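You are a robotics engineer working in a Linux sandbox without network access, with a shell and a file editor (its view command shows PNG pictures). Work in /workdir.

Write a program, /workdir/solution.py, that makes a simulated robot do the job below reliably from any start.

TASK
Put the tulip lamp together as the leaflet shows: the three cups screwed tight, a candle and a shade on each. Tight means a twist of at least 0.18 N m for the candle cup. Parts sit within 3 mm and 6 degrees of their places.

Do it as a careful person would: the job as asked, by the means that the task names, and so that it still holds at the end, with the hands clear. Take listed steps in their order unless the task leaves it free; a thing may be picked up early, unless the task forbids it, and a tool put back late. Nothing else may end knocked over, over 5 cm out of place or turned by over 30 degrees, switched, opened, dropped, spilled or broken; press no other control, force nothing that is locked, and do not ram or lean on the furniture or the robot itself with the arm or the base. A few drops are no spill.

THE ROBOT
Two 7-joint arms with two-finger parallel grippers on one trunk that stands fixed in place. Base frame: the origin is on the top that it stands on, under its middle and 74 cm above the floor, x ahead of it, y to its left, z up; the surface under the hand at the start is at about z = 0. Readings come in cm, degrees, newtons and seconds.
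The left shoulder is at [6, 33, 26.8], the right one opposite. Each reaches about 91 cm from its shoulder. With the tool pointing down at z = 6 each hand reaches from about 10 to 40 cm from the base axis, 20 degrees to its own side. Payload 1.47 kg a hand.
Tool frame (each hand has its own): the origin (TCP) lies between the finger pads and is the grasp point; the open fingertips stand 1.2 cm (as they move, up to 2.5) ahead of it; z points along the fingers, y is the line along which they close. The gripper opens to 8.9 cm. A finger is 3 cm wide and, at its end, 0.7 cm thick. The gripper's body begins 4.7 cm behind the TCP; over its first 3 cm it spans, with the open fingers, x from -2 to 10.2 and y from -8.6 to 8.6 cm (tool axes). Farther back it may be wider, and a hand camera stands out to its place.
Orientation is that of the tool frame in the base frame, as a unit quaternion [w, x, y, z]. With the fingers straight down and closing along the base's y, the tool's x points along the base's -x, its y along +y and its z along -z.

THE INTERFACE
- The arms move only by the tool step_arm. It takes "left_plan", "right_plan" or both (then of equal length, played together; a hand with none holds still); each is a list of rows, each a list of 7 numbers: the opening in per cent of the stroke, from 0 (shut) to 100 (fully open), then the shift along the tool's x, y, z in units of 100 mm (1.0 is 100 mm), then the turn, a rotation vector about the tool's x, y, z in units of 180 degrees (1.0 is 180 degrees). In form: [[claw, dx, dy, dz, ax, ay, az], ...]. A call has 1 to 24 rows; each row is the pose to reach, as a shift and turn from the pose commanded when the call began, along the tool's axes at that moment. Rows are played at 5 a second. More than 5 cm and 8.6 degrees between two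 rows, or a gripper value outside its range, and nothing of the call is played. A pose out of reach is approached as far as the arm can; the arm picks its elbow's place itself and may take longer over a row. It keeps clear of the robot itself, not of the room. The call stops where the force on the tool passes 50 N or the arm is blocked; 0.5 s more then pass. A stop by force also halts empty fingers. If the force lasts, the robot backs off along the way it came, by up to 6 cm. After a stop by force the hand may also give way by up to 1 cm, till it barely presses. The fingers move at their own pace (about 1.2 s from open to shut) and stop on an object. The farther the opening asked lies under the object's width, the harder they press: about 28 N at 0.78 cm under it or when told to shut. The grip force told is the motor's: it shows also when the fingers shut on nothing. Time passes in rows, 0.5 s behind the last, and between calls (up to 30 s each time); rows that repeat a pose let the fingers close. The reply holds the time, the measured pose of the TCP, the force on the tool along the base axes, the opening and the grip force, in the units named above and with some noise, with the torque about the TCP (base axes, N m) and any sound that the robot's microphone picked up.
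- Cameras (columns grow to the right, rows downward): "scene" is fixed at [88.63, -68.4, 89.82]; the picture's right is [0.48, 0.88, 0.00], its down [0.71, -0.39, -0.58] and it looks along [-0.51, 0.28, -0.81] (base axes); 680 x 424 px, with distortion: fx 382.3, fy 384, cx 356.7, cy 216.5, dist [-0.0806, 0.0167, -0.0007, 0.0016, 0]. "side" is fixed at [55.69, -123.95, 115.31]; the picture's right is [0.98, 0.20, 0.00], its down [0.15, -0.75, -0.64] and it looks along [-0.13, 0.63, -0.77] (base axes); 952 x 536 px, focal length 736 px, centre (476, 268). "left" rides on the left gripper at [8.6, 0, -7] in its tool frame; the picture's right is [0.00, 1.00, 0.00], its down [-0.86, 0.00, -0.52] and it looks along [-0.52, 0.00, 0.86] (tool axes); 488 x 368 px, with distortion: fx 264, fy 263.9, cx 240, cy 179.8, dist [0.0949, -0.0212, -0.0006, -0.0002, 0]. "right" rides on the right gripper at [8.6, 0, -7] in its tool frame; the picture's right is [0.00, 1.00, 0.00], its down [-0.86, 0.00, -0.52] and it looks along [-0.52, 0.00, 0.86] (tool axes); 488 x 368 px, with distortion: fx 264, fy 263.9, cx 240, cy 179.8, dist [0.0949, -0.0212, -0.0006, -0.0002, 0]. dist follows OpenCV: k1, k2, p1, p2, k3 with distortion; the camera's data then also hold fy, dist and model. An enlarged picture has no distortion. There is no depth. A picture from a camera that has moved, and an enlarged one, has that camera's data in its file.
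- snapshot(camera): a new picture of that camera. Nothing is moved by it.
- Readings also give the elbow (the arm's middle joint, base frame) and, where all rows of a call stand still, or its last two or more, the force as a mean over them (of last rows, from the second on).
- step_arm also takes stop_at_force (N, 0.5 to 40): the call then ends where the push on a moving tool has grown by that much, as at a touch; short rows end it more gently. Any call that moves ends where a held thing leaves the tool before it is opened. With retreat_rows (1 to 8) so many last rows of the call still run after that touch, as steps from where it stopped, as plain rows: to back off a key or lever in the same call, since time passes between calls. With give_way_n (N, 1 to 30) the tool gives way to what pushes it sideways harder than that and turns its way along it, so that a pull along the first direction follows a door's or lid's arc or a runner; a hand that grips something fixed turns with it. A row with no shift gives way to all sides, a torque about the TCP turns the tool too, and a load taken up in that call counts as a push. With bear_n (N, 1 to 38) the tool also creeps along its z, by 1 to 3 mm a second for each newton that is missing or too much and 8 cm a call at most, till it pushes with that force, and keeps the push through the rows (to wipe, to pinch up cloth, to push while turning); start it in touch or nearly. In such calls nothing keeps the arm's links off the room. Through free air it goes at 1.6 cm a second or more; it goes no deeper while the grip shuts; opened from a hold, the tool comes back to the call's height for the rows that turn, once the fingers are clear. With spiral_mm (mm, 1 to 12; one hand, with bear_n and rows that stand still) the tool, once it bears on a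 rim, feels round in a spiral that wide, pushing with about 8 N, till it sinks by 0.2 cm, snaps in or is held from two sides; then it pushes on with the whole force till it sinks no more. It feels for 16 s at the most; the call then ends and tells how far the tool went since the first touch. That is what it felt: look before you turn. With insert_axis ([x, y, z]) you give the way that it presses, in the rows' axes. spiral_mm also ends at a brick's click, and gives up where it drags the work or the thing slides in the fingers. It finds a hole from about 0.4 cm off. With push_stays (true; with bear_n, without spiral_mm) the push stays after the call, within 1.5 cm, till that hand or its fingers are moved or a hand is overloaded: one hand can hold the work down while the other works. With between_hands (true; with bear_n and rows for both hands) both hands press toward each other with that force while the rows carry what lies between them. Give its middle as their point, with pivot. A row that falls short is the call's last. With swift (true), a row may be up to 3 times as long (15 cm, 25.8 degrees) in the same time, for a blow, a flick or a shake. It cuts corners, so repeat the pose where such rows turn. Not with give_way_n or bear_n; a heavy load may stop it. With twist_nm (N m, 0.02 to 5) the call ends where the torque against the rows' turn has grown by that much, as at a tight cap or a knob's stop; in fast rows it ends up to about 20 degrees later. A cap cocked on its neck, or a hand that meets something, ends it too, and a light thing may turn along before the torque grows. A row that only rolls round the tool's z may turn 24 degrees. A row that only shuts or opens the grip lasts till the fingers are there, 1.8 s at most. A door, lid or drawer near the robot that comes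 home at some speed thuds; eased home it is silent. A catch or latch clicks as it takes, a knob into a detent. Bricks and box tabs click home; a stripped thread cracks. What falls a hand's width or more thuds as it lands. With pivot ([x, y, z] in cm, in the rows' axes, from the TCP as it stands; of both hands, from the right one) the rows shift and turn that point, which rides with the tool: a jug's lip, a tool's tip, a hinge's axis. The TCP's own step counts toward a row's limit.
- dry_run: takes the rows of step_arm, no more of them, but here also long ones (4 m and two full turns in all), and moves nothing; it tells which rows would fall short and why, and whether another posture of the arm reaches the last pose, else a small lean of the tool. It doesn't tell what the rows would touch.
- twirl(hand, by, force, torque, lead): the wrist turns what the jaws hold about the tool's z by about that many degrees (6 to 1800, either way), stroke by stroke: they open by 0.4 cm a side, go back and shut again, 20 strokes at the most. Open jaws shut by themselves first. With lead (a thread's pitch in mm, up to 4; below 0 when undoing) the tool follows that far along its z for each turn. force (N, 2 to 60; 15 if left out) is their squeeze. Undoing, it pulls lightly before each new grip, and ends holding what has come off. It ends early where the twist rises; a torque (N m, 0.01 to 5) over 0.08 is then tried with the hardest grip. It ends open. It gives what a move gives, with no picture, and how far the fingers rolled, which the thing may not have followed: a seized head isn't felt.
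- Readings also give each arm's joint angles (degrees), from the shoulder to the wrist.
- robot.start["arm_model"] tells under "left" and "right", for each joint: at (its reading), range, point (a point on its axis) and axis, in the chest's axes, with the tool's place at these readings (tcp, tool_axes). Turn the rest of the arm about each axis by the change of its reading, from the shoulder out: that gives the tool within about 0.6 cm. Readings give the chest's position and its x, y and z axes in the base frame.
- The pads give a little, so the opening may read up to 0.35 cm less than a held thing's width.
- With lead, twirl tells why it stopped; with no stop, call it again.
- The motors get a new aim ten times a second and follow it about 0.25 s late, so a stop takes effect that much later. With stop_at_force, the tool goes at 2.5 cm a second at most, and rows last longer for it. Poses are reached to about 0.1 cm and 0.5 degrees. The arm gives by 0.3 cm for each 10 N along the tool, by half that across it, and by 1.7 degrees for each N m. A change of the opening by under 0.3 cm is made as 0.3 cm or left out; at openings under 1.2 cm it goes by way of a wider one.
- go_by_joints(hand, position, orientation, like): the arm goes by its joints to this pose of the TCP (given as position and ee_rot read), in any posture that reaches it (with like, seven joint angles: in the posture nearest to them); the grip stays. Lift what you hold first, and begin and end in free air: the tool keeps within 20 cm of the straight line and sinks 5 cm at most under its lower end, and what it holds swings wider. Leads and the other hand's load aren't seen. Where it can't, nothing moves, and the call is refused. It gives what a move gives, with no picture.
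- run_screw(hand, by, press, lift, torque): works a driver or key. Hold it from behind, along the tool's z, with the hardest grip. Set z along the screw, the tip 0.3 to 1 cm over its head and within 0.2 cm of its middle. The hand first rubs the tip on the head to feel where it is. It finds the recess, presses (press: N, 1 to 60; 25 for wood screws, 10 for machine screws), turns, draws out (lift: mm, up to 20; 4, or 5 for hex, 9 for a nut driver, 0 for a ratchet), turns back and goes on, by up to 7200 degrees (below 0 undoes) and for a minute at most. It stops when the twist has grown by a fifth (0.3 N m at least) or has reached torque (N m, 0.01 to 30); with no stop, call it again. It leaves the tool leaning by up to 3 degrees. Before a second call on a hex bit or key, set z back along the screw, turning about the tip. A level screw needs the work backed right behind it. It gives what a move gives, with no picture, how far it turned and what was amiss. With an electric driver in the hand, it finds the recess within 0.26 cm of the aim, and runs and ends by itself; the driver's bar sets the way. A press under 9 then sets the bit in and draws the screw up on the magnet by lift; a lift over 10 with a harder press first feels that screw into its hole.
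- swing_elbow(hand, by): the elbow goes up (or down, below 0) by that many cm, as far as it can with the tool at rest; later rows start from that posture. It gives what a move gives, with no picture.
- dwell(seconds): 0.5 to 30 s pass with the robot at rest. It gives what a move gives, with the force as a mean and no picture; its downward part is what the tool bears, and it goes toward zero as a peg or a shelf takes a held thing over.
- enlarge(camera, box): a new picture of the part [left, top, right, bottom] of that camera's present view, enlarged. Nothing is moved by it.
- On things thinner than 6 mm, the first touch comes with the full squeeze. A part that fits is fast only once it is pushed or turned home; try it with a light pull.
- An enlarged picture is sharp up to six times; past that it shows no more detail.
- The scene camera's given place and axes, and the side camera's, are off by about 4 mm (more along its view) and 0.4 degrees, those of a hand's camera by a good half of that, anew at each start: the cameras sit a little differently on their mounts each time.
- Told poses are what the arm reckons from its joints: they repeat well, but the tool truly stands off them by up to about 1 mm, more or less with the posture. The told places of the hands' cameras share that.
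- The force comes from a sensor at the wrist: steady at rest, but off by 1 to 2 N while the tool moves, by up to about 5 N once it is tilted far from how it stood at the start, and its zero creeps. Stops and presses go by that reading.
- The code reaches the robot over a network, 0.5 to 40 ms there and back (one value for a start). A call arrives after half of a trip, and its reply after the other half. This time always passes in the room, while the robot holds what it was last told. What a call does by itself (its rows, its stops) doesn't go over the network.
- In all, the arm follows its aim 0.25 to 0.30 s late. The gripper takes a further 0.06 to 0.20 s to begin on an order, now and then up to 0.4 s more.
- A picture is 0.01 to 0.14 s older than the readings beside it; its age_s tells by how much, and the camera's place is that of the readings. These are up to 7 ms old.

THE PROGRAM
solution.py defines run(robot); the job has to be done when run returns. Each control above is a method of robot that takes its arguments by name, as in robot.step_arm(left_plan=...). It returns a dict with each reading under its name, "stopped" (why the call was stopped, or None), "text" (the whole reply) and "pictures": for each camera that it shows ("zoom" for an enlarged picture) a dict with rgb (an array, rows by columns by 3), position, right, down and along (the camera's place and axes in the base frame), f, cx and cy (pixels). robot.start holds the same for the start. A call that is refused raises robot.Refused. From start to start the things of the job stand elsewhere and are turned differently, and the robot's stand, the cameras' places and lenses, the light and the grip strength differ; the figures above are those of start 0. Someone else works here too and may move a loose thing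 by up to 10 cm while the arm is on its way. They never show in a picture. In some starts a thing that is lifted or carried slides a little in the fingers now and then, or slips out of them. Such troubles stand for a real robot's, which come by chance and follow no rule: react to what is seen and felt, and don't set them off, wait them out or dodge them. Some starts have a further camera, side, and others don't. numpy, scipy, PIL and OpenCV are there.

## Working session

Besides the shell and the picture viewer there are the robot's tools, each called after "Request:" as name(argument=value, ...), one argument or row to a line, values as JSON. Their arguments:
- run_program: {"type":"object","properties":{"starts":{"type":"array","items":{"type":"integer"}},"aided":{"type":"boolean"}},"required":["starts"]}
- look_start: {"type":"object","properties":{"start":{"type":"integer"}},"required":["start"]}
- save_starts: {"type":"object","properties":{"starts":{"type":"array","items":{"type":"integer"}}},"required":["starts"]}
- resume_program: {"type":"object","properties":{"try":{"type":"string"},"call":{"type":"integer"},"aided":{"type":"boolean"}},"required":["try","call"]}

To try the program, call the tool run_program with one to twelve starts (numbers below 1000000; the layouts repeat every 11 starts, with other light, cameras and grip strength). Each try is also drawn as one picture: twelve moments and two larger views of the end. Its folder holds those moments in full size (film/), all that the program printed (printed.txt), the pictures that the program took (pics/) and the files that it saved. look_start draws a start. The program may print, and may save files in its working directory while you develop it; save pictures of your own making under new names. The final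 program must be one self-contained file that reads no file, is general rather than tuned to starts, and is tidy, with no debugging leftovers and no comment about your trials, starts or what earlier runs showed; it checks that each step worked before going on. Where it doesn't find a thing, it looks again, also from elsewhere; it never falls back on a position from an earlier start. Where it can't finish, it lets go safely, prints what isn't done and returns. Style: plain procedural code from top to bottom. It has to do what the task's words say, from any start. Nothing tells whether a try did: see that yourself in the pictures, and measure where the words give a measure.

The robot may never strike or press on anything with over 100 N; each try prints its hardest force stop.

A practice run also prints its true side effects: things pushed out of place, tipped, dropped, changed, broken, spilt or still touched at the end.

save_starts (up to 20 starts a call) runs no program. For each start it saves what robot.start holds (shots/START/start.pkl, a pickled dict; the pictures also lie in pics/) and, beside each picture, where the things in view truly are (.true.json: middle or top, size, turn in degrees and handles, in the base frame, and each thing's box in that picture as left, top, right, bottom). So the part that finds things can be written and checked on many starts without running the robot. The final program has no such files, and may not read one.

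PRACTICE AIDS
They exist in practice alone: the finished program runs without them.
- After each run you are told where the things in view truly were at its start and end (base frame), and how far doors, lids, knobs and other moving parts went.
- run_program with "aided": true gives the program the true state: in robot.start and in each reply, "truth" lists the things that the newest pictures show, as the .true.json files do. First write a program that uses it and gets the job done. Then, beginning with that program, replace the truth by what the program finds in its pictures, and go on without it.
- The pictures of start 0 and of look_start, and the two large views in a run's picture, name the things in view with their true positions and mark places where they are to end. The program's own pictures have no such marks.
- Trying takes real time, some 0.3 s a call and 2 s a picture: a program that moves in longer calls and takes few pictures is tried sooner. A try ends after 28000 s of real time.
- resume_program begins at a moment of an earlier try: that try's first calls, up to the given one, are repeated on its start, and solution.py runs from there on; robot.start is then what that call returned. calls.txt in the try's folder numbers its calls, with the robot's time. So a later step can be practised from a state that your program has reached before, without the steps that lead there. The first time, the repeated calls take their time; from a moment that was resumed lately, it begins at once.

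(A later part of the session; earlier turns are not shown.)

```bash
cd /workdir && cat src/g_picking.py
```

```text
# ---------------------------------------------------------------- picking up

# For a part that stands upright and is taken from above: the fingertips' height on it, and its width there.
STRAIGHT_GRIP = dict(stem=(4.35, 2.85), collar=(0.25, 3.4), branch=(0.8, 2.7), dish=(0.25, 5.45), cup=(1.45, 4.15),
                     candle=(4.0, 1.9), shade=(4.3, 5.55))
# For any other grip: the height on the part where the pads meet it, and its width there.
WAIST_GRIP = dict(stem=(2.1, 4.25), collar=(0.6, 3.4), branch=(2.2, 2.7), dish=(0.8, 5.45), cup=(1.9, 4.15),
                  candle=(3.8, 1.9), shade=(4.2, 5.6))
LEANS = ((0,), (-8, 8, -16, 16), (-24, 24, -30, 32, -35), (42, 52, 60))
LEAN_RANGE = (-35, 64)
SQUEEZE = 0.95


def grasp_pose(part, yaw, lean):
    """The tool's pose for taking the part, and the part's width between the pads."""
    R = tool_down(yaw, lean)
    if lean == 0 and upright(part):
        height, width = STRAIGHT_GRIP[part["kind"]]
        return part["p"] + (height + fingertip(width)) * Z, R, width
    height, width = WAIST_GRIP[part["kind"]]
    contact = part["p"] + height * part["R"][:, 2]
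    towards_low_corner = -np.clip(lean / 16, -1, 1) * (contact[2] < 1.5)
    p = contact - R @ [towards_low_corner, 0, fingertip(width) - 0.9]
    lowest = min((p + R @ [x, 0, fingertip(width)])[2] for x in (-1.5, 1.5))
    return p + max(0, 0.22 - lowest) * Z, R, width


def standoff(part, lean):
    """How far back along the fingers the hand waits and looks before it takes the part."""
    top = middle(part)[2] * 2
    return 7.0 if lean > 35 else max(7.0, top / 2 + 4.5)


def grasp_yaws(part):
    if part["kind"] == "branch":
        return azimuth(part["R"][:, 0]) + np.array([0, 180])
    if has_direction(part):
        return azimuth(part["R"][:, 2]) + np.array([0, 180])
    return azimuth(part["p"] - arm_base()) + np.arange(-165, 166, 15)


def righting(part, yaw, lean):
    """The lean at which to put the part down again, and how many degrees from upright it then still is."""
    axis = part["R"][:, 2]
    needed = np.degrees(np.arctan2(axis @ heading(yaw), axis[2]))
    if abs(needed) > 135:
        quarter = 95 if part["kind"] == "dish" else 92
        options = [(lean + quarter, 90), (lean - quarter, 90), (lean, 180)]
    else:
        options = [(lean + needed, 0), (lean, abs(needed) + 1)]
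    for new, left in options:
        if LEAN_RANGE[0] - 10 < new < LEAN_RANGE[1] + 10:
            return np.clip(new, *LEAN_RANGE), left


def rate_grasps(part, choices):
    """For choices of (yaw, lean): grasps that the arm can reach and approach, with the room that each has."""
    hand, grasps, poses = world["hand"], [], []
    for yaw, lean in choices:
        p, R, width = grasp_pose(part, yaw, lean)
        back = standoff(part, lean)
        grasps.append(dict(part=part, yaw=yaw, lean=lean, p=p, R=R, width=width, back=back))
        poses += [(p - share * back * R[:, 2], R) for share in (0, 0.25, 0.5, 0.75, 1)]
    q, inside = postures(hand, np.array([p for p, _ in poses]), np.array([R for _, R in poses]))
    rated = []
    for grasp, q_way, ok in zip(grasps, q.reshape(-1, 5, 7), inside.reshape(-1, 5).all(1)):
        if not ok or np.abs(np.diff(q_way, axis=0)).max() > 30:
            continue
        for spare in (2.0, 1.1):
            opening = min(grasp["width"] + spare, STROKE)
            gaps = clearance(hand, q_way, opening, ignore=part)
            room = min(gaps.min(), gaps[-1] - 0.5)
            if room > (0.6 if spare > 1.5 else 0.15):
                worth = min(room, 2.0) + 0.5 * spare - 0.004 * abs(q_way[0, 6]) - 0.02 * abs(grasp["lean"])
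                rated.append(dict(grasp, opening=opening, worth=worth))
                break
    return rated


def best_grasp(parts):
    """The best grasp on any of the parts: from straight above if possible, else one that brings it nearer to that."""
    found = []
    for leans in LEANS:
        for part in parts:
            if part["kind"] == "branch" and not upright(part):
                continue
            choices = [(yaw, lean) for yaw in grasp_yaws(part) for lean in leans
                       if not any(abs(wrap(yaw - y)) < 20 and lean == l for y, l in part.get("failed", ()))]
            for grasp in rate_grasps(part, choices) if choices else ():
                grasp["put_lean"], left = righting(part, grasp["yaw"], grasp["lean"])
                grasp["direct"] = grasp["lean"] == 0 and upright(part)
                found.append((grasp["worth"] - left + 3 * upright(part), left, grasp))
        if any(left == 0 for _, left, _ in found):
            break
    return max(found, key=lambda entry: entry[0])[2] if found else None


def confirm(part, reach):
    """Refits a loose part in a close picture; returns whether it is there."""
    view, others = close_view(middle(part), size_of(part) + reach), known_things(part)
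    fitted = settle([view], [part], others, reach)[0]
    match, share = edge_match(view, [fitted], others)
    if part["kind"] in ("stem", "dish") and abs(part["R"][2, 2]) > 0.97 and part.get("unproven", True):
        flipped = resting(part["kind"], middle(fitted), 0, 180 * upright(part))
        flipped = settle([view], [flipped], others, 1.0)[0]
        part["unproven"] = False
        if edge_match(view, [flipped], others)[0] > match + 0.06:
            part.update(p=flipped["p"], R=flipped["R"])
            return False
    debug("confirm", view, [fitted], others, match, share, (fitted["p"] - part["p"]).round(2))
    if match < 0.45 or share < 0.25:
        return False
    part.update(p=fitted["p"], R=fitted["R"])
    return True


def regrasp(grasp):
    """The same grasp on the part where it is now known to be, or None if that has no room."""
    part = grasp["part"]
    yaw = grasp["yaw"]
    if has_direction(part):
        yaw = min(grasp_yaws(part), key=lambda other: abs(wrap(other - grasp["yaw"])))
    rated = rate_grasps(part, [(yaw, grasp["lean"])])
    return dict(grasp, **rated[0]) if rated else None


def holds(width):
    return abs(float(read("opening")) - width) < 0.55 and float(read("finger_force")) > 8


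def pick(grasp):
    """Takes the part; returns whether the hand has it."""
    part = grasp["part"]

    def give_up(why, back=0.0):
        note("could not take the", part["kind"] + ":", why)
        part.setdefault("failed", []).append((grasp["yaw"], grasp["lean"]))
        if back:
            set_opening(grasp["opening"])
            go(grasp["p"] - back * grasp["R"][:, 2], grasp["R"], 2.0)
        return False

    set_opening(grasp["opening"])
    if not travel(grasp["p"] - grasp["back"] * grasp["R"][:, 2], grasp["R"]):
        return give_up("no way there")
    rest()
    update_map([wide_view(world["hand"], tiled=False)])
    if not any(t is part for t in world["loose"]):
        return False
    if not confirm(part, 0.8):
        forget(part)
        return False
    fresh = regrasp(grasp)
    if fresh is None:
        return give_up("no room for the hand")
    if abs(fresh["opening"] - grasp["opening"]) > 0.1:
        set_opening(fresh["opening"])
    grasp = fresh
    go(grasp["p"] - (grasp["back"] - 1) * grasp["R"][:, 2], grasp["R"])
    if go(grasp["p"], grasp["R"], 0.5, stop_at_force=6) or np.linalg.norm(tool_pose()[0] - grasp["p"]) > 0.4:
        return give_up("the fingers did not get down to it", grasp["back"])
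    if not confirm(part, 0.5):
        forget(part)
        return give_up("it is not between the fingers", grasp["back"])
    p, R, _ = grasp_pose(part, azimuth(grasp["R"][:, 0]), grasp["lean"])
    if level_distance(p, tool_pose()[0]) > 0.12:
        go(p, R, 0.3, stop_at_force=6)
    set_opening(grasp["width"] - SQUEEZE)
    if not holds(grasp["width"]):
        return give_up(f"the opening reads {read('opening')}", grasp["back"])
    p, R = tool_pose()
    forget(part)
    world["held"] = dict(thing(part["kind"], (part["p"] - p) @ R, R.T @ part["R"]), width=grasp["width"])
    world["held"]["p"][1] -= middle(world["held"])[1]
    go(p - grasp["back"] * R[:, 2], R, 1.5)
    return still_held()


def still_held():
    """Checks the grip; where the part has gone, opens the hand and notes the place."""
    if world["held"] and not holds(world["held"]["width"]):
        note("the", world["held"]["kind"], "has slipped out")
        world.update(held=None, lost_near=tool_pose()[0])
        set_opening(STROKE)
    return world["held"] is not None


def measure_held():
    """Refits the held part in the hand; returns whether the picture shows it there."""
    before = held_things()
    p, R = tool_pose()
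    x, y, z = R.T
    view = close_view(middle(before[0]), min(size_of(before[0]) + 0.8, 9))
    ways = freedom([0.15 * x, 0.06 * y, 0.025 * z], [0.3 * x, 1.0 * y] + [1.0 * z] * (before[0]["kind"] == "branch"))
    pads = p + (fingertip(world["held"]["width"]) - 0.7) * z
    nudges = np.array([np.r_[a * x + b * y, 0, 0, 0] for a in np.linspace(-0.5, 0.5, 21) for b in np.linspace(-0.15, 0.15, 7)])
    fitted = refine([view], search([view], before, nudges), ways, pivot=pads, reaches=(0.15, 0.1, 0.08, 0.08))
    slides = np.array([np.r_[a * x + b * z, np.radians(c) * y] for a in np.linspace(-1.5, 1.5, 31)
                       for b in np.linspace(-0.6, 1.8, 17) for c in range(-28, 29, 4)])
    slid = before
    for scale in (1.0, 0.4, 0.15):
        slid = search([view], slid, slides * scale, pivot=pads)
    for _ in range(2):
        slid = refine([view], slid, ways * 5, pivot=pads)
    match, slid_match = edge_match(view, fitted)[0], edge_match(view, slid)[0]
    debug("held", view, fitted, [], match, slid_match, world["held"]["p"].round(2), *[(((t[0]["p"] - p) @ R).round(2), np.degrees(Rotation.from_matrix(t[0]["R"] @ before[0]["R"].T).as_rotvec() @ R).round(1)) for t in (fitted, slid)])
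    if slid_match > match + 0.035:
        fitted, match = slid, slid_match
    if match > 0.45:
        world["held"].update(p=(fitted[0]["p"] - p) @ R, R=R.T @ fitted[0]["R"])
    return match > 0.45


def free_spots(kind):
    """Places on the table within easy reach, those with much room and near the hand first."""
    base, here = arm_base(), tool_pose()[0]
    spots = np.array([base + reach * heading(a) for reach in range(28, 60, 3) for a in range(-180, 180, 5)])
    spots = spots[[cv2.pointPolygonTest(world["table"], (float(x), float(y)), True) > 0 for x, y, _ in spots]]
    room = np.min([distance_to(solid, spots + 1.0 * Z) for solid in solids_of(room_things(), BULK)], 0)
    worth = np.minimum(room, 14 if kind == "branch" else 9) - 0.04 * level_distance(spots, here)
    return spots[np.argsort(-worth)][:150]


def put_down(lean):
    """Sets the held part on a free spot with the tool at this lean, and lets go."""
    hand, held = world["hand"], world["held"]
    if not still_held():
        return
    opening = min(held["width"] + 1.4, STROKE)

    def pose_for(spot, yaw):
        R = tool_down(yaw, lean)
        part = thing(held["kind"], R @ held["p"], R @ held["R"])
        lowest = min(hull_rings(s)[..., 2].min() for s in solids_of([part]))
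        return spot - middle(part) * [1, 1, 0] - lowest * Z, R

    for spot in free_spots(held["kind"]):
        for swing in (0, -30, 30, -60, 60, -90, 90):
            yaw = azimuth(spot - arm_base()) + swing
            p, R = pose_for(spot, yaw)
            way = np.array([p, p + 3 * Z, p + 6 * Z, p - 3.5 * R[:, 2], p - 7 * R[:, 2]])
            q, inside = postures(hand, way, np.array([R] * 5))
            if not inside.all() or clearance(hand, q, opening).min() < 0.3 or clearance(hand, q[:3], opening, held).min() < 0.3:
                continue
            arrived = travel(p + 6 * Z, R)
            if not still_held():
                return
            if not arrived:
                continue
            rest()
            measure_held()
            update_map([wide_view(hand, tiled=False)])
            if clearance(hand, q, opening).min() < 0.2 or clearance(hand, q[:3], opening, held).min() < 0.2:
                continue
            axis = R @ held["R"][:, 2]
            if axis[2] > 0.9:
                lean += np.clip(np.degrees(np.arctan2(axis @ heading(yaw), axis[2])), LEAN_RANGE[0] - lean, LEAN_RANGE[1] - lean)
            p, R = pose_for(spot, yaw)
            go(p + 1.0 * Z, R, 1.5, stop_at_force=8)
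            go(p - 0.15 * Z, R, 0.12, stop_at_force=3)
            if not still_held():
                return
            part = held_things()[0]
            world["held"] = None
            set_opening(opening)
            go(tool_pose()[0] - 7 * R[:, 2], R, 1.5)
            tilt = angle_between(part["R"][:, 2], Z)
            tilt = 0 if tilt < 30 else min(FALLEN.get(part["kind"], (0,)) + (0,), key=lambda other: abs(other - tilt))
            yaw = azimuth(part["R"][:, 0]) if part["kind"] == "branch" else azimuth(part["R"][:, 2]) + 90
            world["loose"].append(resting(part["kind"], middle(part), yaw, tilt))
            return
    note("there is no free spot for the", held["kind"])


def in_the_way(parts):
    """Loose parts that stand close to any of these."""
    return [t for t in world["loose"] if t["kind"] in STRAIGHT_GRIP and t["kind"] != parts[0]["kind"]
            and min(level_distance(middle(t), middle(part)) for part in parts) < size_of(t) + 9]


def fetch(kind):
    """Gets a part of this kind into the hand, upright and held from above; returns whether it did."""
    searches = 0
    for _ in range(16):
        if world["held"]:
            return False
        if world["lost_near"] is not None:
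            look_for_lost(world["lost_near"])
            world["lost_near"] = None
        parts = [t for t in world["loose"] if t["kind"] == kind]
        grasp = best_grasp(parts)
        if grasp is None and searches:
            grasp = best_grasp(in_the_way(parts)) if parts else None
            for part in parts:
                part["failed"] = []
        if grasp is None:
            searches += 1
            if searches > 2:
                return False
            world["lost_near"] = (parts or world["lamp"])[0]["p"]
            continue
        note("taking the", grasp["part"]["kind"], "at", middle(grasp["part"]).round(1), "lean", grasp["lean"])
        if pick(grasp):
            if grasp["direct"] and grasp["part"]["kind"] == kind:
                return True
            put_down(grasp["put_lean"])
        elif max(missing_things().values()) > 0 and world["lost_near"] is None:
            world["lost_near"] = grasp["p"]
    return False
```

```bash
cd /workdir && cat src/h_building.py dev/dbg.py dev/lib.py dev/ed.py
```

```text
# ---------------------------------------------------------------- building

# Heights of the undersides on the middle post; the outer posts' are lower by DROP.
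SEAT = dict(stem=2.0, collar=7.2, branch=8.4, dish=11.8, cup=12.2, candle=14.0, shade=14.6)
# Heights of the underside at which a part has to find its way onto or into something.
ENTRIES = dict(stem=(13.4, 11.8, 8.4), collar=(13.4, 11.8, 8.4), branch=(13.4, 11.8), dish=(13.4,), cup=(13.4,),
               candle=(15.8,), shade=(21.6, 15.8))
DROP = 2.4
THREAD = 0.3
# How high over its first entry a part waits while the camera looks, and how high over its seat it is let go.
HOVER = dict(dish=4.3, shade=1.2)
ABOVE_SEAT = dict(stem=0.05, cup=THREAD - 0.05, candle=-0.05, shade=-0.05)
TIGHT = 0.25


def seat_of(kind, post):
    """Where this part belongs: post 0 is the middle, -1 and 1 are the branch's ends."""
    foot = world["lamp"][0]
    return dict(thing(kind, foot["p"] + post * ARM * foot["R"][:, 0] + (SEAT[kind] - DROP * abs(post)) * Z, foot["R"]),
                post=post)


def tool_for(part_p, yaw):
    """The tool's pose that has the held part upright at this point, the camera towards yaw."""
    held = world["held"]
    R = tool_down(yaw)
    R = turn_onto(R @ held["R"][:, 2], Z) @ R
    if held["kind"] == "branch":
        R = turn(Z, wrap(2 * (yaw - azimuth(R @ held["R"][:, 0]))) / 2) @ R
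    return part_p - R @ held["p"], R


def side_for(post):
    """The camera's side over this post: along the branch, and outwards at its ends."""
    foot = world["lamp"][0]
    along = foot["R"][:, 0]
    return azimuth(along * (post or np.sign(along @ (foot["p"] - arm_base()) + 1e-6)))


def measure_lamp(kind, post):
    """Refits the lamp by what is seen round the place where this part goes on; returns whether it is there."""
    lamp, others = world["lamp"], world["loose"] + held_things()
    pivot = lamp[0]["p"]
    focus = seat_of(kind, post)["p"] * [1, 1, 0] + (ENTRIES[kind][-1 if kind == "shade" else 0] - DROP * abs(post) - 0.9) * Z
    view = close_view(focus, 3.6)
    ways = freedom([0.15 * X, 0.15 * Y], [1.0 * Z] * abs(post))
    view["focus"] = focus, 20 if kind == "branch" else 3.8
    shift = search([view], lamp, level_twists(0.8, 0.08), others)[0]["p"] - pivot
    swing = np.cross(focus - pivot, shift)[2] / ARM ** 2
    fitted = moved(lamp, np.r_[shift - np.cross(swing * Z, focus - pivot), swing * Z], pivot)
    fitted = refine([view], fitted, ways, others, fitted[0]["p"], (0.12, 0.1, 0.06, 0.06))
    match = edge_match(view, fitted, others)[0]
    if kind in ("dish", "cup"):
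        view["focus"] = focus + shift + 0.3 * Z, 0.85
        debug("prelamp", None, [], [], (fitted[0]["p"] - pivot).round(2), round(azimuth(fitted[0]["R"][:, 0]), 1))
        fitted = refine([view], fitted, ways / 2, others, fitted[0]["p"], (0.12, 0.08, 0.05))
    debug("lamp", view, fitted, others, match, (fitted[0]["p"] - pivot).round(2), round(azimuth(fitted[0]["R"][:, 0]), 1))
    if match > 0.5:
        world["lamp"] = fitted
    return match > 0.5


def find_lamp_again():
    """Looks for the lamp round the place where it was, and measures it anew."""
    lamp, others = world["lamp"], world["furniture"] + held_things()
    pivot = lamp[0]["p"]
    views = survey_views(poses_over(pivot, (-25, 0, 25)))
    if not views:
        return
    shift = search(views, lamp[:2], level_twists(12, 0.25), others)[0]["p"] - pivot
    turned = [moved(lamp, np.r_[shift, np.radians(a) * Z], pivot) for a in range(-90, 90, 3)]
    lamp = max(turned, key=lambda things: support(views, things, others)[0]) if len(lamp) > 3 else turned[30]
    lamp = refine(views, lamp, freedom([X, Y], [3 * Z] * (len(lamp) > 3)), others, lamp[0]["p"])
    note("the lamp seems to stand at", lamp[0]["p"][:2].round(1))
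    if support(views, lamp, others)[0] > 0.45:
        world["lamp"] = lamp
        update_map(views)
        if len(lamp) <= 3 and np.linalg.norm(shift) > 0.7:
            put_down(0)
            measure_foot([])


def part_height():
    return held_things()[0]["p"][2]


def lower_to(height, entries):
    """Lowers the held part, slowly wherever it may meet something, till it is there or stopped."""
    p, _ = tool_pose()
    start, levels = part_height(), []
    level = start
    while level > height + 1e-3:
        careful = any(-0.3 < level - entry < 0.75 for entry in (*entries, height))
        level = max(height, level - (0.11 if careful else 0.45))
        levels.append(level)
    for first in range(0, len(levels), 24):
        here, axes = tool_pose()
        shifts = [(p + (level - start) * Z - here) @ axes / 10 for level in levels[first:first + 24]]
        rows = [[world["claw"][world["hand"]], *map(float, shift), 0, 0, 0] for shift in shifts]
        if call("step_arm", **{world["hand"] + "_plan": rows}, stop_at_force=4)["stopped"]:
            return


def insert(goal, entries):
    """Lowers the held part to the goal height, feeling for the way where it meets a rim; returns whether it did."""
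    hand, idle_force = world["hand"], read("wrist_force")
    stuck_at, stalls = np.inf, 0
    for _ in range(10):
        lower_to(goal, entries)
        if not holds(world["held"]["width"]):
            return False
        push = read("wrist_force") - idle_force
        debug("lower", None, [], [], world["reading"]["stopped"] is None, "short", round(part_height() - goal, 2), "push", push.round(1), held_things()[0]["p"].round(2))
        if part_height() - goal + 0.03 * max(push[2], 0) < 0.22:
            return True
        p, R = tool_pose()
        if part_height() < stuck_at - 0.25:
            stuck_at = part_height()
            if np.linalg.norm(push[:2]) > 1.5:
                go(p + 0.02 * push * [1, 1, 0], R)
            continue
        stalls += 1
        if stalls > 2:
            return False
        reply = call("step_arm", **{hand + "_plan": [[world["claw"][hand], 0, 0, 0, 0, 0, 0]]},
                     bear_n=6, spiral_mm=3, insert_axis=[float(v) for v in -Z @ R])
        debug("spiral", None, [], [], reply["stopped"], (tool_pose()[0] - p).round(2))
    return False


def place(kind, post):
    """Takes the held part to its post and lowers it there; returns whether it was let go over the post."""
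    held = world["held"]
    entries = [entry - DROP * abs(post) for entry in ENTRIES[kind]]
    for _ in range(4):
        spot = seat_of(kind, post)["p"] * [1, 1, 0]
        arrived = travel(*tool_for(spot + (entries[0] + HOVER.get(kind, 3.5)) * Z, side_for(post)))
        if not still_held():
            return level_distance(tool_pose()[0], spot) < 3
        if not arrived:
            continue
        rest()
        if not measure_held() or abs(held["R"][2, 2]) < 0.975 or abs(middle(held)[0]) > 0.9:
            note("the", kind, "does not sit well in the fingers")
            break
        if not measure_lamp(kind, post):
            find_lamp_again()
            if not still_held():
                return False
            continue
        seat = seat_of(kind, post)
        go(*tool_for(seat["p"] * [1, 1, 0] + (entries[0] + 0.7) * Z + world.get("bias", 0), side_for(post)), 1.0)
        home = insert(seat["p"][2] + ABOVE_SEAT.get(kind, 0.03), entries)
        if home or not holds(held["width"]):
            world["held"] = None
            set_opening(held["width"] + 1.4)
            return True
        note("the", kind, "did not go down")
        go(tool_pose()[0] + (entries[0] + 2 - part_height()) * Z, None, 1.0)
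    put_down(0)
    return False


def tighten(seat):
    """Screws down the cup that stands on this seat's thread; returns whether the twist rose as asked."""
    hand, (height, width) = world["hand"], STRAIGHT_GRIP["cup"]
    p, R = seat["p"] + (THREAD + height + fingertip(width)) * Z, tool_down(side_for(seat["post"]))
    if np.linalg.norm(tool_pose()[0] - p) > 1.0:
        set_opening(width + 1.4)
        if not travel(p + 6 * Z, R):
            return False
    if go(p, R, 0.5, stop_at_force=8):
        return False
    for _ in range(3):
        reply = call("twirl", hand=hand, by=1800, lead=1.0, torque=TIGHT)
        world["claw"][hand] = float(np.clip(100 * read("opening") / STROKE, 0, 100))
        note("the cup was turned by", reply.get("fingers rolled"), "degrees:", reply["stopped"])
        if "torque" in str(reply["stopped"]):
            return True
    return False


def inspect(seat):
    """Lifts the open hand and looks at a post; returns the part as it stands there, or None if it isn't there."""
    p, R = tool_pose()
    top = max(seat["p"][2] + height_of(seat["kind"]), ENTRIES["dish"][0] - DROP * abs(seat["post"]))
    go(p * [1, 1, 0] + max(top + 5, p[2]) * Z, R, 1.5)
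    rest()
    view, others = close_view(middle(seat), size_of(seat) + 1.2), known_things()
    ways = freedom([0.05 * X, 0.05 * Y, 0.3 * Z], [0.7 * X, 0.7 * Y] + [2 * Z] * (seat["kind"] == "branch"))
    part = refine([view], [seat], ways, others, seat["p"])[0]
    match = edge_match(view, [part], others)[0]
    debug("seat", view, [part], others, match, (part["p"] - seat["p"]).round(2), round(angle_between(part["R"][:, 2], Z), 1))
    if match > 0.68:
        return part
    view = close_view(middle(seat) + 2 * Z, size_of(seat) + 4.5)
    rises = [dict(seat, p=seat["p"] + rise * Z) for rise in np.arange(0, ENTRIES[seat["kind"]][0] - SEAT[seat["kind"]] + 0.3, 0.3)]
    fits = [refine([view], search([view], [t], level_twists(0.3, 0.1), others), ways * 4, others)[0] for t in rises]
    best = max(fits, key=lambda t: edge_match(view, [t], others)[0])
    other_match = edge_match(view, [best], others)[0]
    debug("seat2", view, [best], others, other_match, (best["p"] - seat["p"]).round(2), round(angle_between(best["R"][:, 2], Z), 1))
    if other_match > max(0.55, match + 0.08):
        return best
    return part if match > 0.5 else None


def secure(seat):
    """Sees whether a part that was let go is in its place, and tightens it if it is a cup."""
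    kind = seat["kind"]
    tight = kind != "cup" or (np.linalg.norm(tool_pose()[0] - seat["p"]) < 4.8 and tighten(seat))
    part = inspect(seat)
    for _ in range(2):
        if kind == "cup" and part and part["p"][2] < seat["p"][2] + 0.6 and (not tight or part["p"][2] > seat["p"][2] + 0.2):
            tight = tighten(seat)
            part = inspect(seat)
    if part is None:
        note("the", kind, "is not on the lamp")
        world["lost_near"] = seat["p"]
        return False
    if not tight or abs(part["p"][2] - seat["p"][2]) > 0.28 or angle_between(part["R"][:, 2], Z) > 5:
        note("the", kind, "is not seated: it stands", round(part["p"][2] - seat["p"][2], 2), "cm high")
        world["loose"].append(dict(part, unproven=False))
        return False
    world.update(lamp=world["lamp"] + [seat], lost_near=None)
    if kind == "branch":
        swing = np.radians(wrap(2 * (azimuth(part["R"][:, 0]) - azimuth(seat["R"][:, 0]))) / 2)
        world["lamp"] = moved(world["lamp"], np.r_[0, 0, 0, swing * Z], seat["p"])
    return True


def build(kind, post):
    """Gets one part onto the lamp; returns whether it is seated there."""
    for _ in range(6):
        if not fetch(kind):
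            return False
        if place(kind, post) and secure(seat_of(kind, post)):
            return True
    return False


def run(robot):
    start = robot.start
    world.update(robot=robot, start=start, reading=start, model=start["arm_model"], hand="left", held=None,
                 chest=np.array(start["chest position"]), claw=dict(left=100.0, right=100.0), mount={},
                 wall=None, furniture=[], lamp=[], loose=[], lost_near=None)
    world["lens"] = {hand: lens_of(hand) for hand in HANDS}
    world["fixtures"] = [thing("trunk", [0, 0, 0])] + [thing("column", arm_base(hand)) for hand in HANDS]
    steps = [("stem", 0), ("collar", 0), ("branch", 0)]
    steps += [(kind, post) for kind in ("dish", "cup", "candle") for post in (0, -1, 1)]
    steps += [("shade", post) for post in (-1, 1, 0)]
    try:
        if not debug_resume(steps) and not map_room():
            print("Not done: the lamp's foot was not found.")
            return
        while steps and debug_state(steps) and build(*steps[0]):
            note("the {} is on post {}".format(*steps.pop(0)))
    except robot.Refused as refusal:
        note("the robot refused a call:", refusal)
    put_down(0)
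    travel(*polar_pose(world["hand"], *PARK))
    print("Not done: " + ", ".join(f"{kind} on post {post}" for kind, post in steps) if steps else "The lamp is together.")


# ---- development only
import pickle, os
def debug(tag, view, things, others, *words):
    n = world["dbg"] = world.get("dbg", 0) + 1
    note(f"  [{n}]", tag, things[0]["kind"] if things else "", *[round(float(w), 2) if isinstance(w, float) else w for w in words])
    if view is not None:
        im = view["rgb"][:, :, ::-1].copy()
        for u, v in project(view, edges(view, things, others)[0]):
            cv2.circle(im, (int(round(u)), int(round(v))), 0, (0, 255, 0), -1)
        cv2.imwrite(f"d{n:03d}_{tag}.jpg", im, [1, 92])
        keep = {k: v for k, v in view.items() if k in ("f", "centre", "camera", "told", "screens", "p", "R", "focus")}
        keep["png"] = cv2.imencode(".png", view["rgb"])[1]
        pickle.dump(dict(tag=tag, view=keep, things=things, others=others, tool=tool_pose(), mount=world["mount"], opening=float(read("opening")), time=world["reading"]["time"]), open(f"d{n:03d}.pkl", "wb"))
def note(*words):
    import time
    with open("log.txt", "a") as f:
        print(f"{world['reading']['time']:7.1f} ", *words, file=f)
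def debug_state(steps):
    keep = {k: v for k, v in world.items() if k not in ("robot", "start")}
    keep["reading"] = {k: v for k, v in world["reading"].items() if k != "pictures"}
    keep["start"] = dict(pictures={c: dict(rgb=np.zeros(p["rgb"].shape[:2], bool)) for c, p in world["start"]["pictures"].items()})
    pickle.dump((keep, list(steps)), open(f"state{15 - len(steps):02d}.pkl", "wb"))
    return len(steps) > world.get("stop_at", 0)
def debug_resume(steps):
    if world["reading"]["time"] < 5:
        return False
    exec(open("/workdir/dev/resume.py").read(), globals(), dict(steps=steps))
    return True
def debug_load(path, steps):
    keep, old = pickle.load(open(path, "rb"))
    keep.pop("reading"); keep.pop("start")
    world.update(keep); steps[:] = old
import sys,json,glob,os,pickle,time
import numpy as np, cv2
def load(parts='abcde'):
    ns={}
    for f in sorted(glob.glob('/workdir/src/*.py')):
        if os.path.basename(f)[0] in parts: exec(compile(open(f).read(),f,'exec'),ns)
    return ns
NS=load('abcdefgh'); globals().update({k:v for k,v in NS.items() if not k.startswith('__')})
world.update(mount={},fixtures=[thing('trunk',[0,0,0]),thing('column',[6,33,0]),thing('column',[6,-33,0])],furniture=[],lamp=[],loose=[],held=None,wall=None)
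RM=np.array([[0,1,0],[-0.855,0,-0.518],[-0.518,0,0.855]]).T
def shot_of(f):
    c=json.load(open(f[:-4]+'.json')); c['rgb']=cv2.imread(f)[:,:,::-1].copy(); return c
def tool_of(c):
    R=np.column_stack([c['right'],c['down'],c['along']])@RM.T
    return np.array(c['position'])-R@[8.6,0,-7],R
def survey_views(run):
    fs=sorted(glob.glob(f'{run}/pics/*_zoom.png')); out=[]
    for i in range(0,len(fs),4):
        s=stitched([shot_of(f) for f in fs[i:i+4]])
        if out and np.allclose(s['position'],out[-1]['told'][0],atol=.1): continue
        out.append(view_of(s,'hand',finger_solids(*tool_of(s),8.89)))
    return out
KIND={'red stem':'stem','brass collar':'collar','brass branch':'branch','drip dish':'dish','white candle':'candle','tulip shade':'shade','candle cup':'cup','candle block':'block','lamp leaflet':'leaflet','lamp foot':'foot'}
def truth_things(run):
    out=[]
    for t in json.load(open(run+'/truth.json')):
        k=KIND[t['name']]; R=turn(Z,t['yaw']); p=np.array(t['centre'])*[1,1,0]
        out.append(dict(thing(k,p,R),tilt=t['tilt'],raw=t))
    return out
def draw(view,things,others=(),scale=1,img=None,col=(0,255,0)):
    im=cv2.resize(view['rgb'][:,:,::-1],None,fx=scale,fy=scale,interpolation=cv2.INTER_CUBIC) if img is None else img
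    for t in things:
        P,N,sh=edges(view,[t],[o for o in list(things)+list(others) if o is not t])
        for u,v in (project(view,P)+.5)*scale-.5: cv2.circle(im,(int(round(u)),int(round(v))),0 if scale<2 else 1,col,-1)
    return im
def logged_views(run):
    L=json.load(open(run+'/log.json')); fs=sorted(glob.glob(f'{run}/pics/*_zoom.png')); out=[]
    world.update(model=L['model'],chest=np.array(L['chest']))
    for i,e in enumerate(L['log']):
        world['reading']=dict(e['reading'],time=0)
        s=stitched([shot_of(f) for f in fs[4*i:4*i+4]])
        out.append(view_of(s,e['camera'],robot_screens(e['camera'])))
    return out
def setup(s):
    run=f'runs/012_start{s}' if isinstance(s,int) else f'runs/011_start{s}'
    T=truth_things(run); sg=[t for t in T if t['kind']=='foot'][0]['p'][1]>0
    L=json.load(open('runs/012_start%d/log.json'%(2 if sg else 1))); hand='left' if sg else 'right'
    world.update(model=L['model'],chest=np.array(L['chest']),hand=hand,reading=dict(L['log'][0]['reading'],time=0))
    F=pickle.load(open(run+'/found.pkl','rb'))
    lf=F[0]; world.update(furniture=[lf],lamp=[F[1]],loose=F[2:],wall=(lf['R'][:,1],lf['p']@lf['R'][:,1]+16))
def dbg_load(f):
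    d=pickle.load(open(f,'rb')); k=d['view']; world['mount']=d['mount']
    p,R=k['told']
    shot=dict(rgb=cv2.imdecode(k['png'],1),f=k['f'],cx=k['centre'][0],cy=k['centre'][1],position=p,right=R[:,0],down=R[:,1],along=R[:,2])
    v=view_of(shot,k['camera'],k['screens'])
    if 'focus' in k: v['focus']=k['focus']
    d['view']=v; return d
def sub(f, a, b, new):
    f='/workdir/src/'+f; s=open(f).read(); i=s.index(a); j=s.index(b,i) if b else len(s); open(f,'w').write(s[:i]+new+s[j:])
def rep(f, a, new, n=1):
    f='/workdir/src/'+f; s=open(f).read(); assert s.count(a)>=1 and (n is None or s.count(a)==n), (s.count(a), a); open(f,'w').write(s.replace(a,new))
```

```bash
cd /workdir && cat runs/015_start11/log.txt | cut -c1-220
```

```text
   54.4    [1] foot foot [ 35.5  -27.99] key along 136.2 mount [-0.1  -0.29  2.2  -0.24 -0.11 -0.08] match 0.88 [0.92, 0.93, 0.95, 0.93]
   54.4  taking the stem at [ 79.8 -43.    2.6] lean 8
   74.3    [2] confirm stem 0.86 1.0 [-0.01 -0.01  0.  ]
   78.8    [3] confirm stem 0.89 1.0 [-0.04 -0.04  0.  ]
   87.2    [4] held stem 0.82 0.83 [-0.39 -0.01  3.52] (array([-0.26, -0.03,  3.48]), array([-0.2,  0.7,  0. ])) (array([-0.24,  0.01,  3.46]), array([-0.7,  0.5, -0. ]))
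   95.9  taking the stem at [ 60.2 -42.5   2.6] lean 0
   99.1    [5] confirm stem 0.88 0.98 [-0.03 -0.01  0.  ]
  103.7    [6] confirm stem 0.82 0.76 [-0.05 -0.01  0.  ]
  111.8    [7] held stem 0.84 0.86 [-0.04  0.01  6.8 ] (array([0.05, 0.01, 6.76]), array([-0.2,  0.5, -0. ])) (array([0.13, 0.09, 6.67]), array([-1.2,  0.4,  0. ]))
  111.8    [8] lamp foot 0.88 [ 0.02 -0.02  0.  ] 136.2
  124.2    [9] lower  True short 0.02 push [0.3 0.4 0.1] [ 35.54 -27.93   2.07]
  128.2    [10] seat stem 0.85 [-0.03  0.02  0.13] 0.1
  128.2  the stem is on post 0
  128.2  taking the collar at [ 13.8 -28.2   0.6] lean -35
  134.1    [11] confirm collar 0.93 1.0 [-0.02 -0.04  0.  ]
  137.8  could not take the collar: the fingers did not get down to it
  145.3  taking the collar at [ 13.8 -28.1   0.6] lean -35
  147.8  could not take the collar: no way there
  147.8  taking the collar at [ 13.8 -28.1   0.6] lean -35
  151.8    [12] confirm collar 0.94 1.0 [ 0.01 -0.04  0.  ]
  151.8  could not take the collar: no room for the hand
  151.8  taking the cup at [ 23.7 -34.4   1.8] lean -16
  157.9    [13] confirm cup 0.93 1.0 [-0.03 -0.01  0.  ]
  162.2    [14] confirm cup 0.87 1.0 [-0.05  0.01  0.  ]
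  165.1  the cup has slipped out
  171.9  taking the collar at [ 13.8 -28.1   0.6] lean -35
  177.6  the cup is no longer at [ 22.  -33.5]
  177.6    [15] confirm collar 0.93 1.0 [-0.02 -0.04  0.  ]
  181.6  could not take the collar: the fingers did not get down to it
  188.9  taking the collar at [ 13.8 -28.1   0.6] lean -35
  191.6  could not take the collar: no way there
  191.6  taking the collar at [ 13.8 -28.1   0.6] lean -35
  195.6  the cup is no longer at [ 21.9 -33.5]
  195.6    [16] confirm collar 0.95 1.0 [ 0.   -0.05  0.  ]
  195.6  could not take the collar: no room for the hand
  195.6  taking the cup at [ 22.4 -33.6   2.1] lean 32
  205.0    [17] confirm cup 0.37 1.0 [0.21 0.21 0.  ]
  214.4  taking the collar at [ 13.8 -28.1   0.6] lean -35
  220.0  the cup is no longer at [ 21.9 -33.5]
  220.0    [18] confirm collar 0.93 1.0 [-0.03 -0.04  0.  ]
  223.9  could not take the collar: the fingers did not get down to it
  231.2  taking the collar at [ 13.9 -28.1   0.6] lean -35
  233.9  could not take the collar: no way there
  233.9  taking the collar at [ 13.9 -28.1   0.6] lean -35
  237.9  the cup is no longer at [ 22.  -33.7]
  237.9    [19] confirm collar 0.95 1.0 [ 0.   -0.03  0.  ]
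  237.9  could not take the collar: no room for the hand
  237.9  taking the cup at [ 22.5 -33.7   2.1] lean 52
  247.5    [20] confirm cup 0.43 1.0 [-0.07 -0.14  0.  ]
  256.0  taking the collar at [ 13.8 -28.1   0.6] lean -35
  261.3  the cup is no longer at [ 22.  -33.7]
  261.3    [21] confirm collar 0.93 1.0 [-0.01 -0.03  0.  ]
  265.3  could not take the collar: the fingers did not get down to it
  272.6  taking the collar at [ 13.8 -28.1   0.6] lean -35
  275.3  could not take the collar: no way there
  275.3  taking the collar at [ 13.8 -28.1   0.6] lean -35
  279.3  the cup is no longer at [ 21.9 -33.5]
  279.3    [22] confirm collar 0.95 1.0 [ 0.01 -0.04  0.  ]
  279.3  could not take the collar: no room for the hand
```

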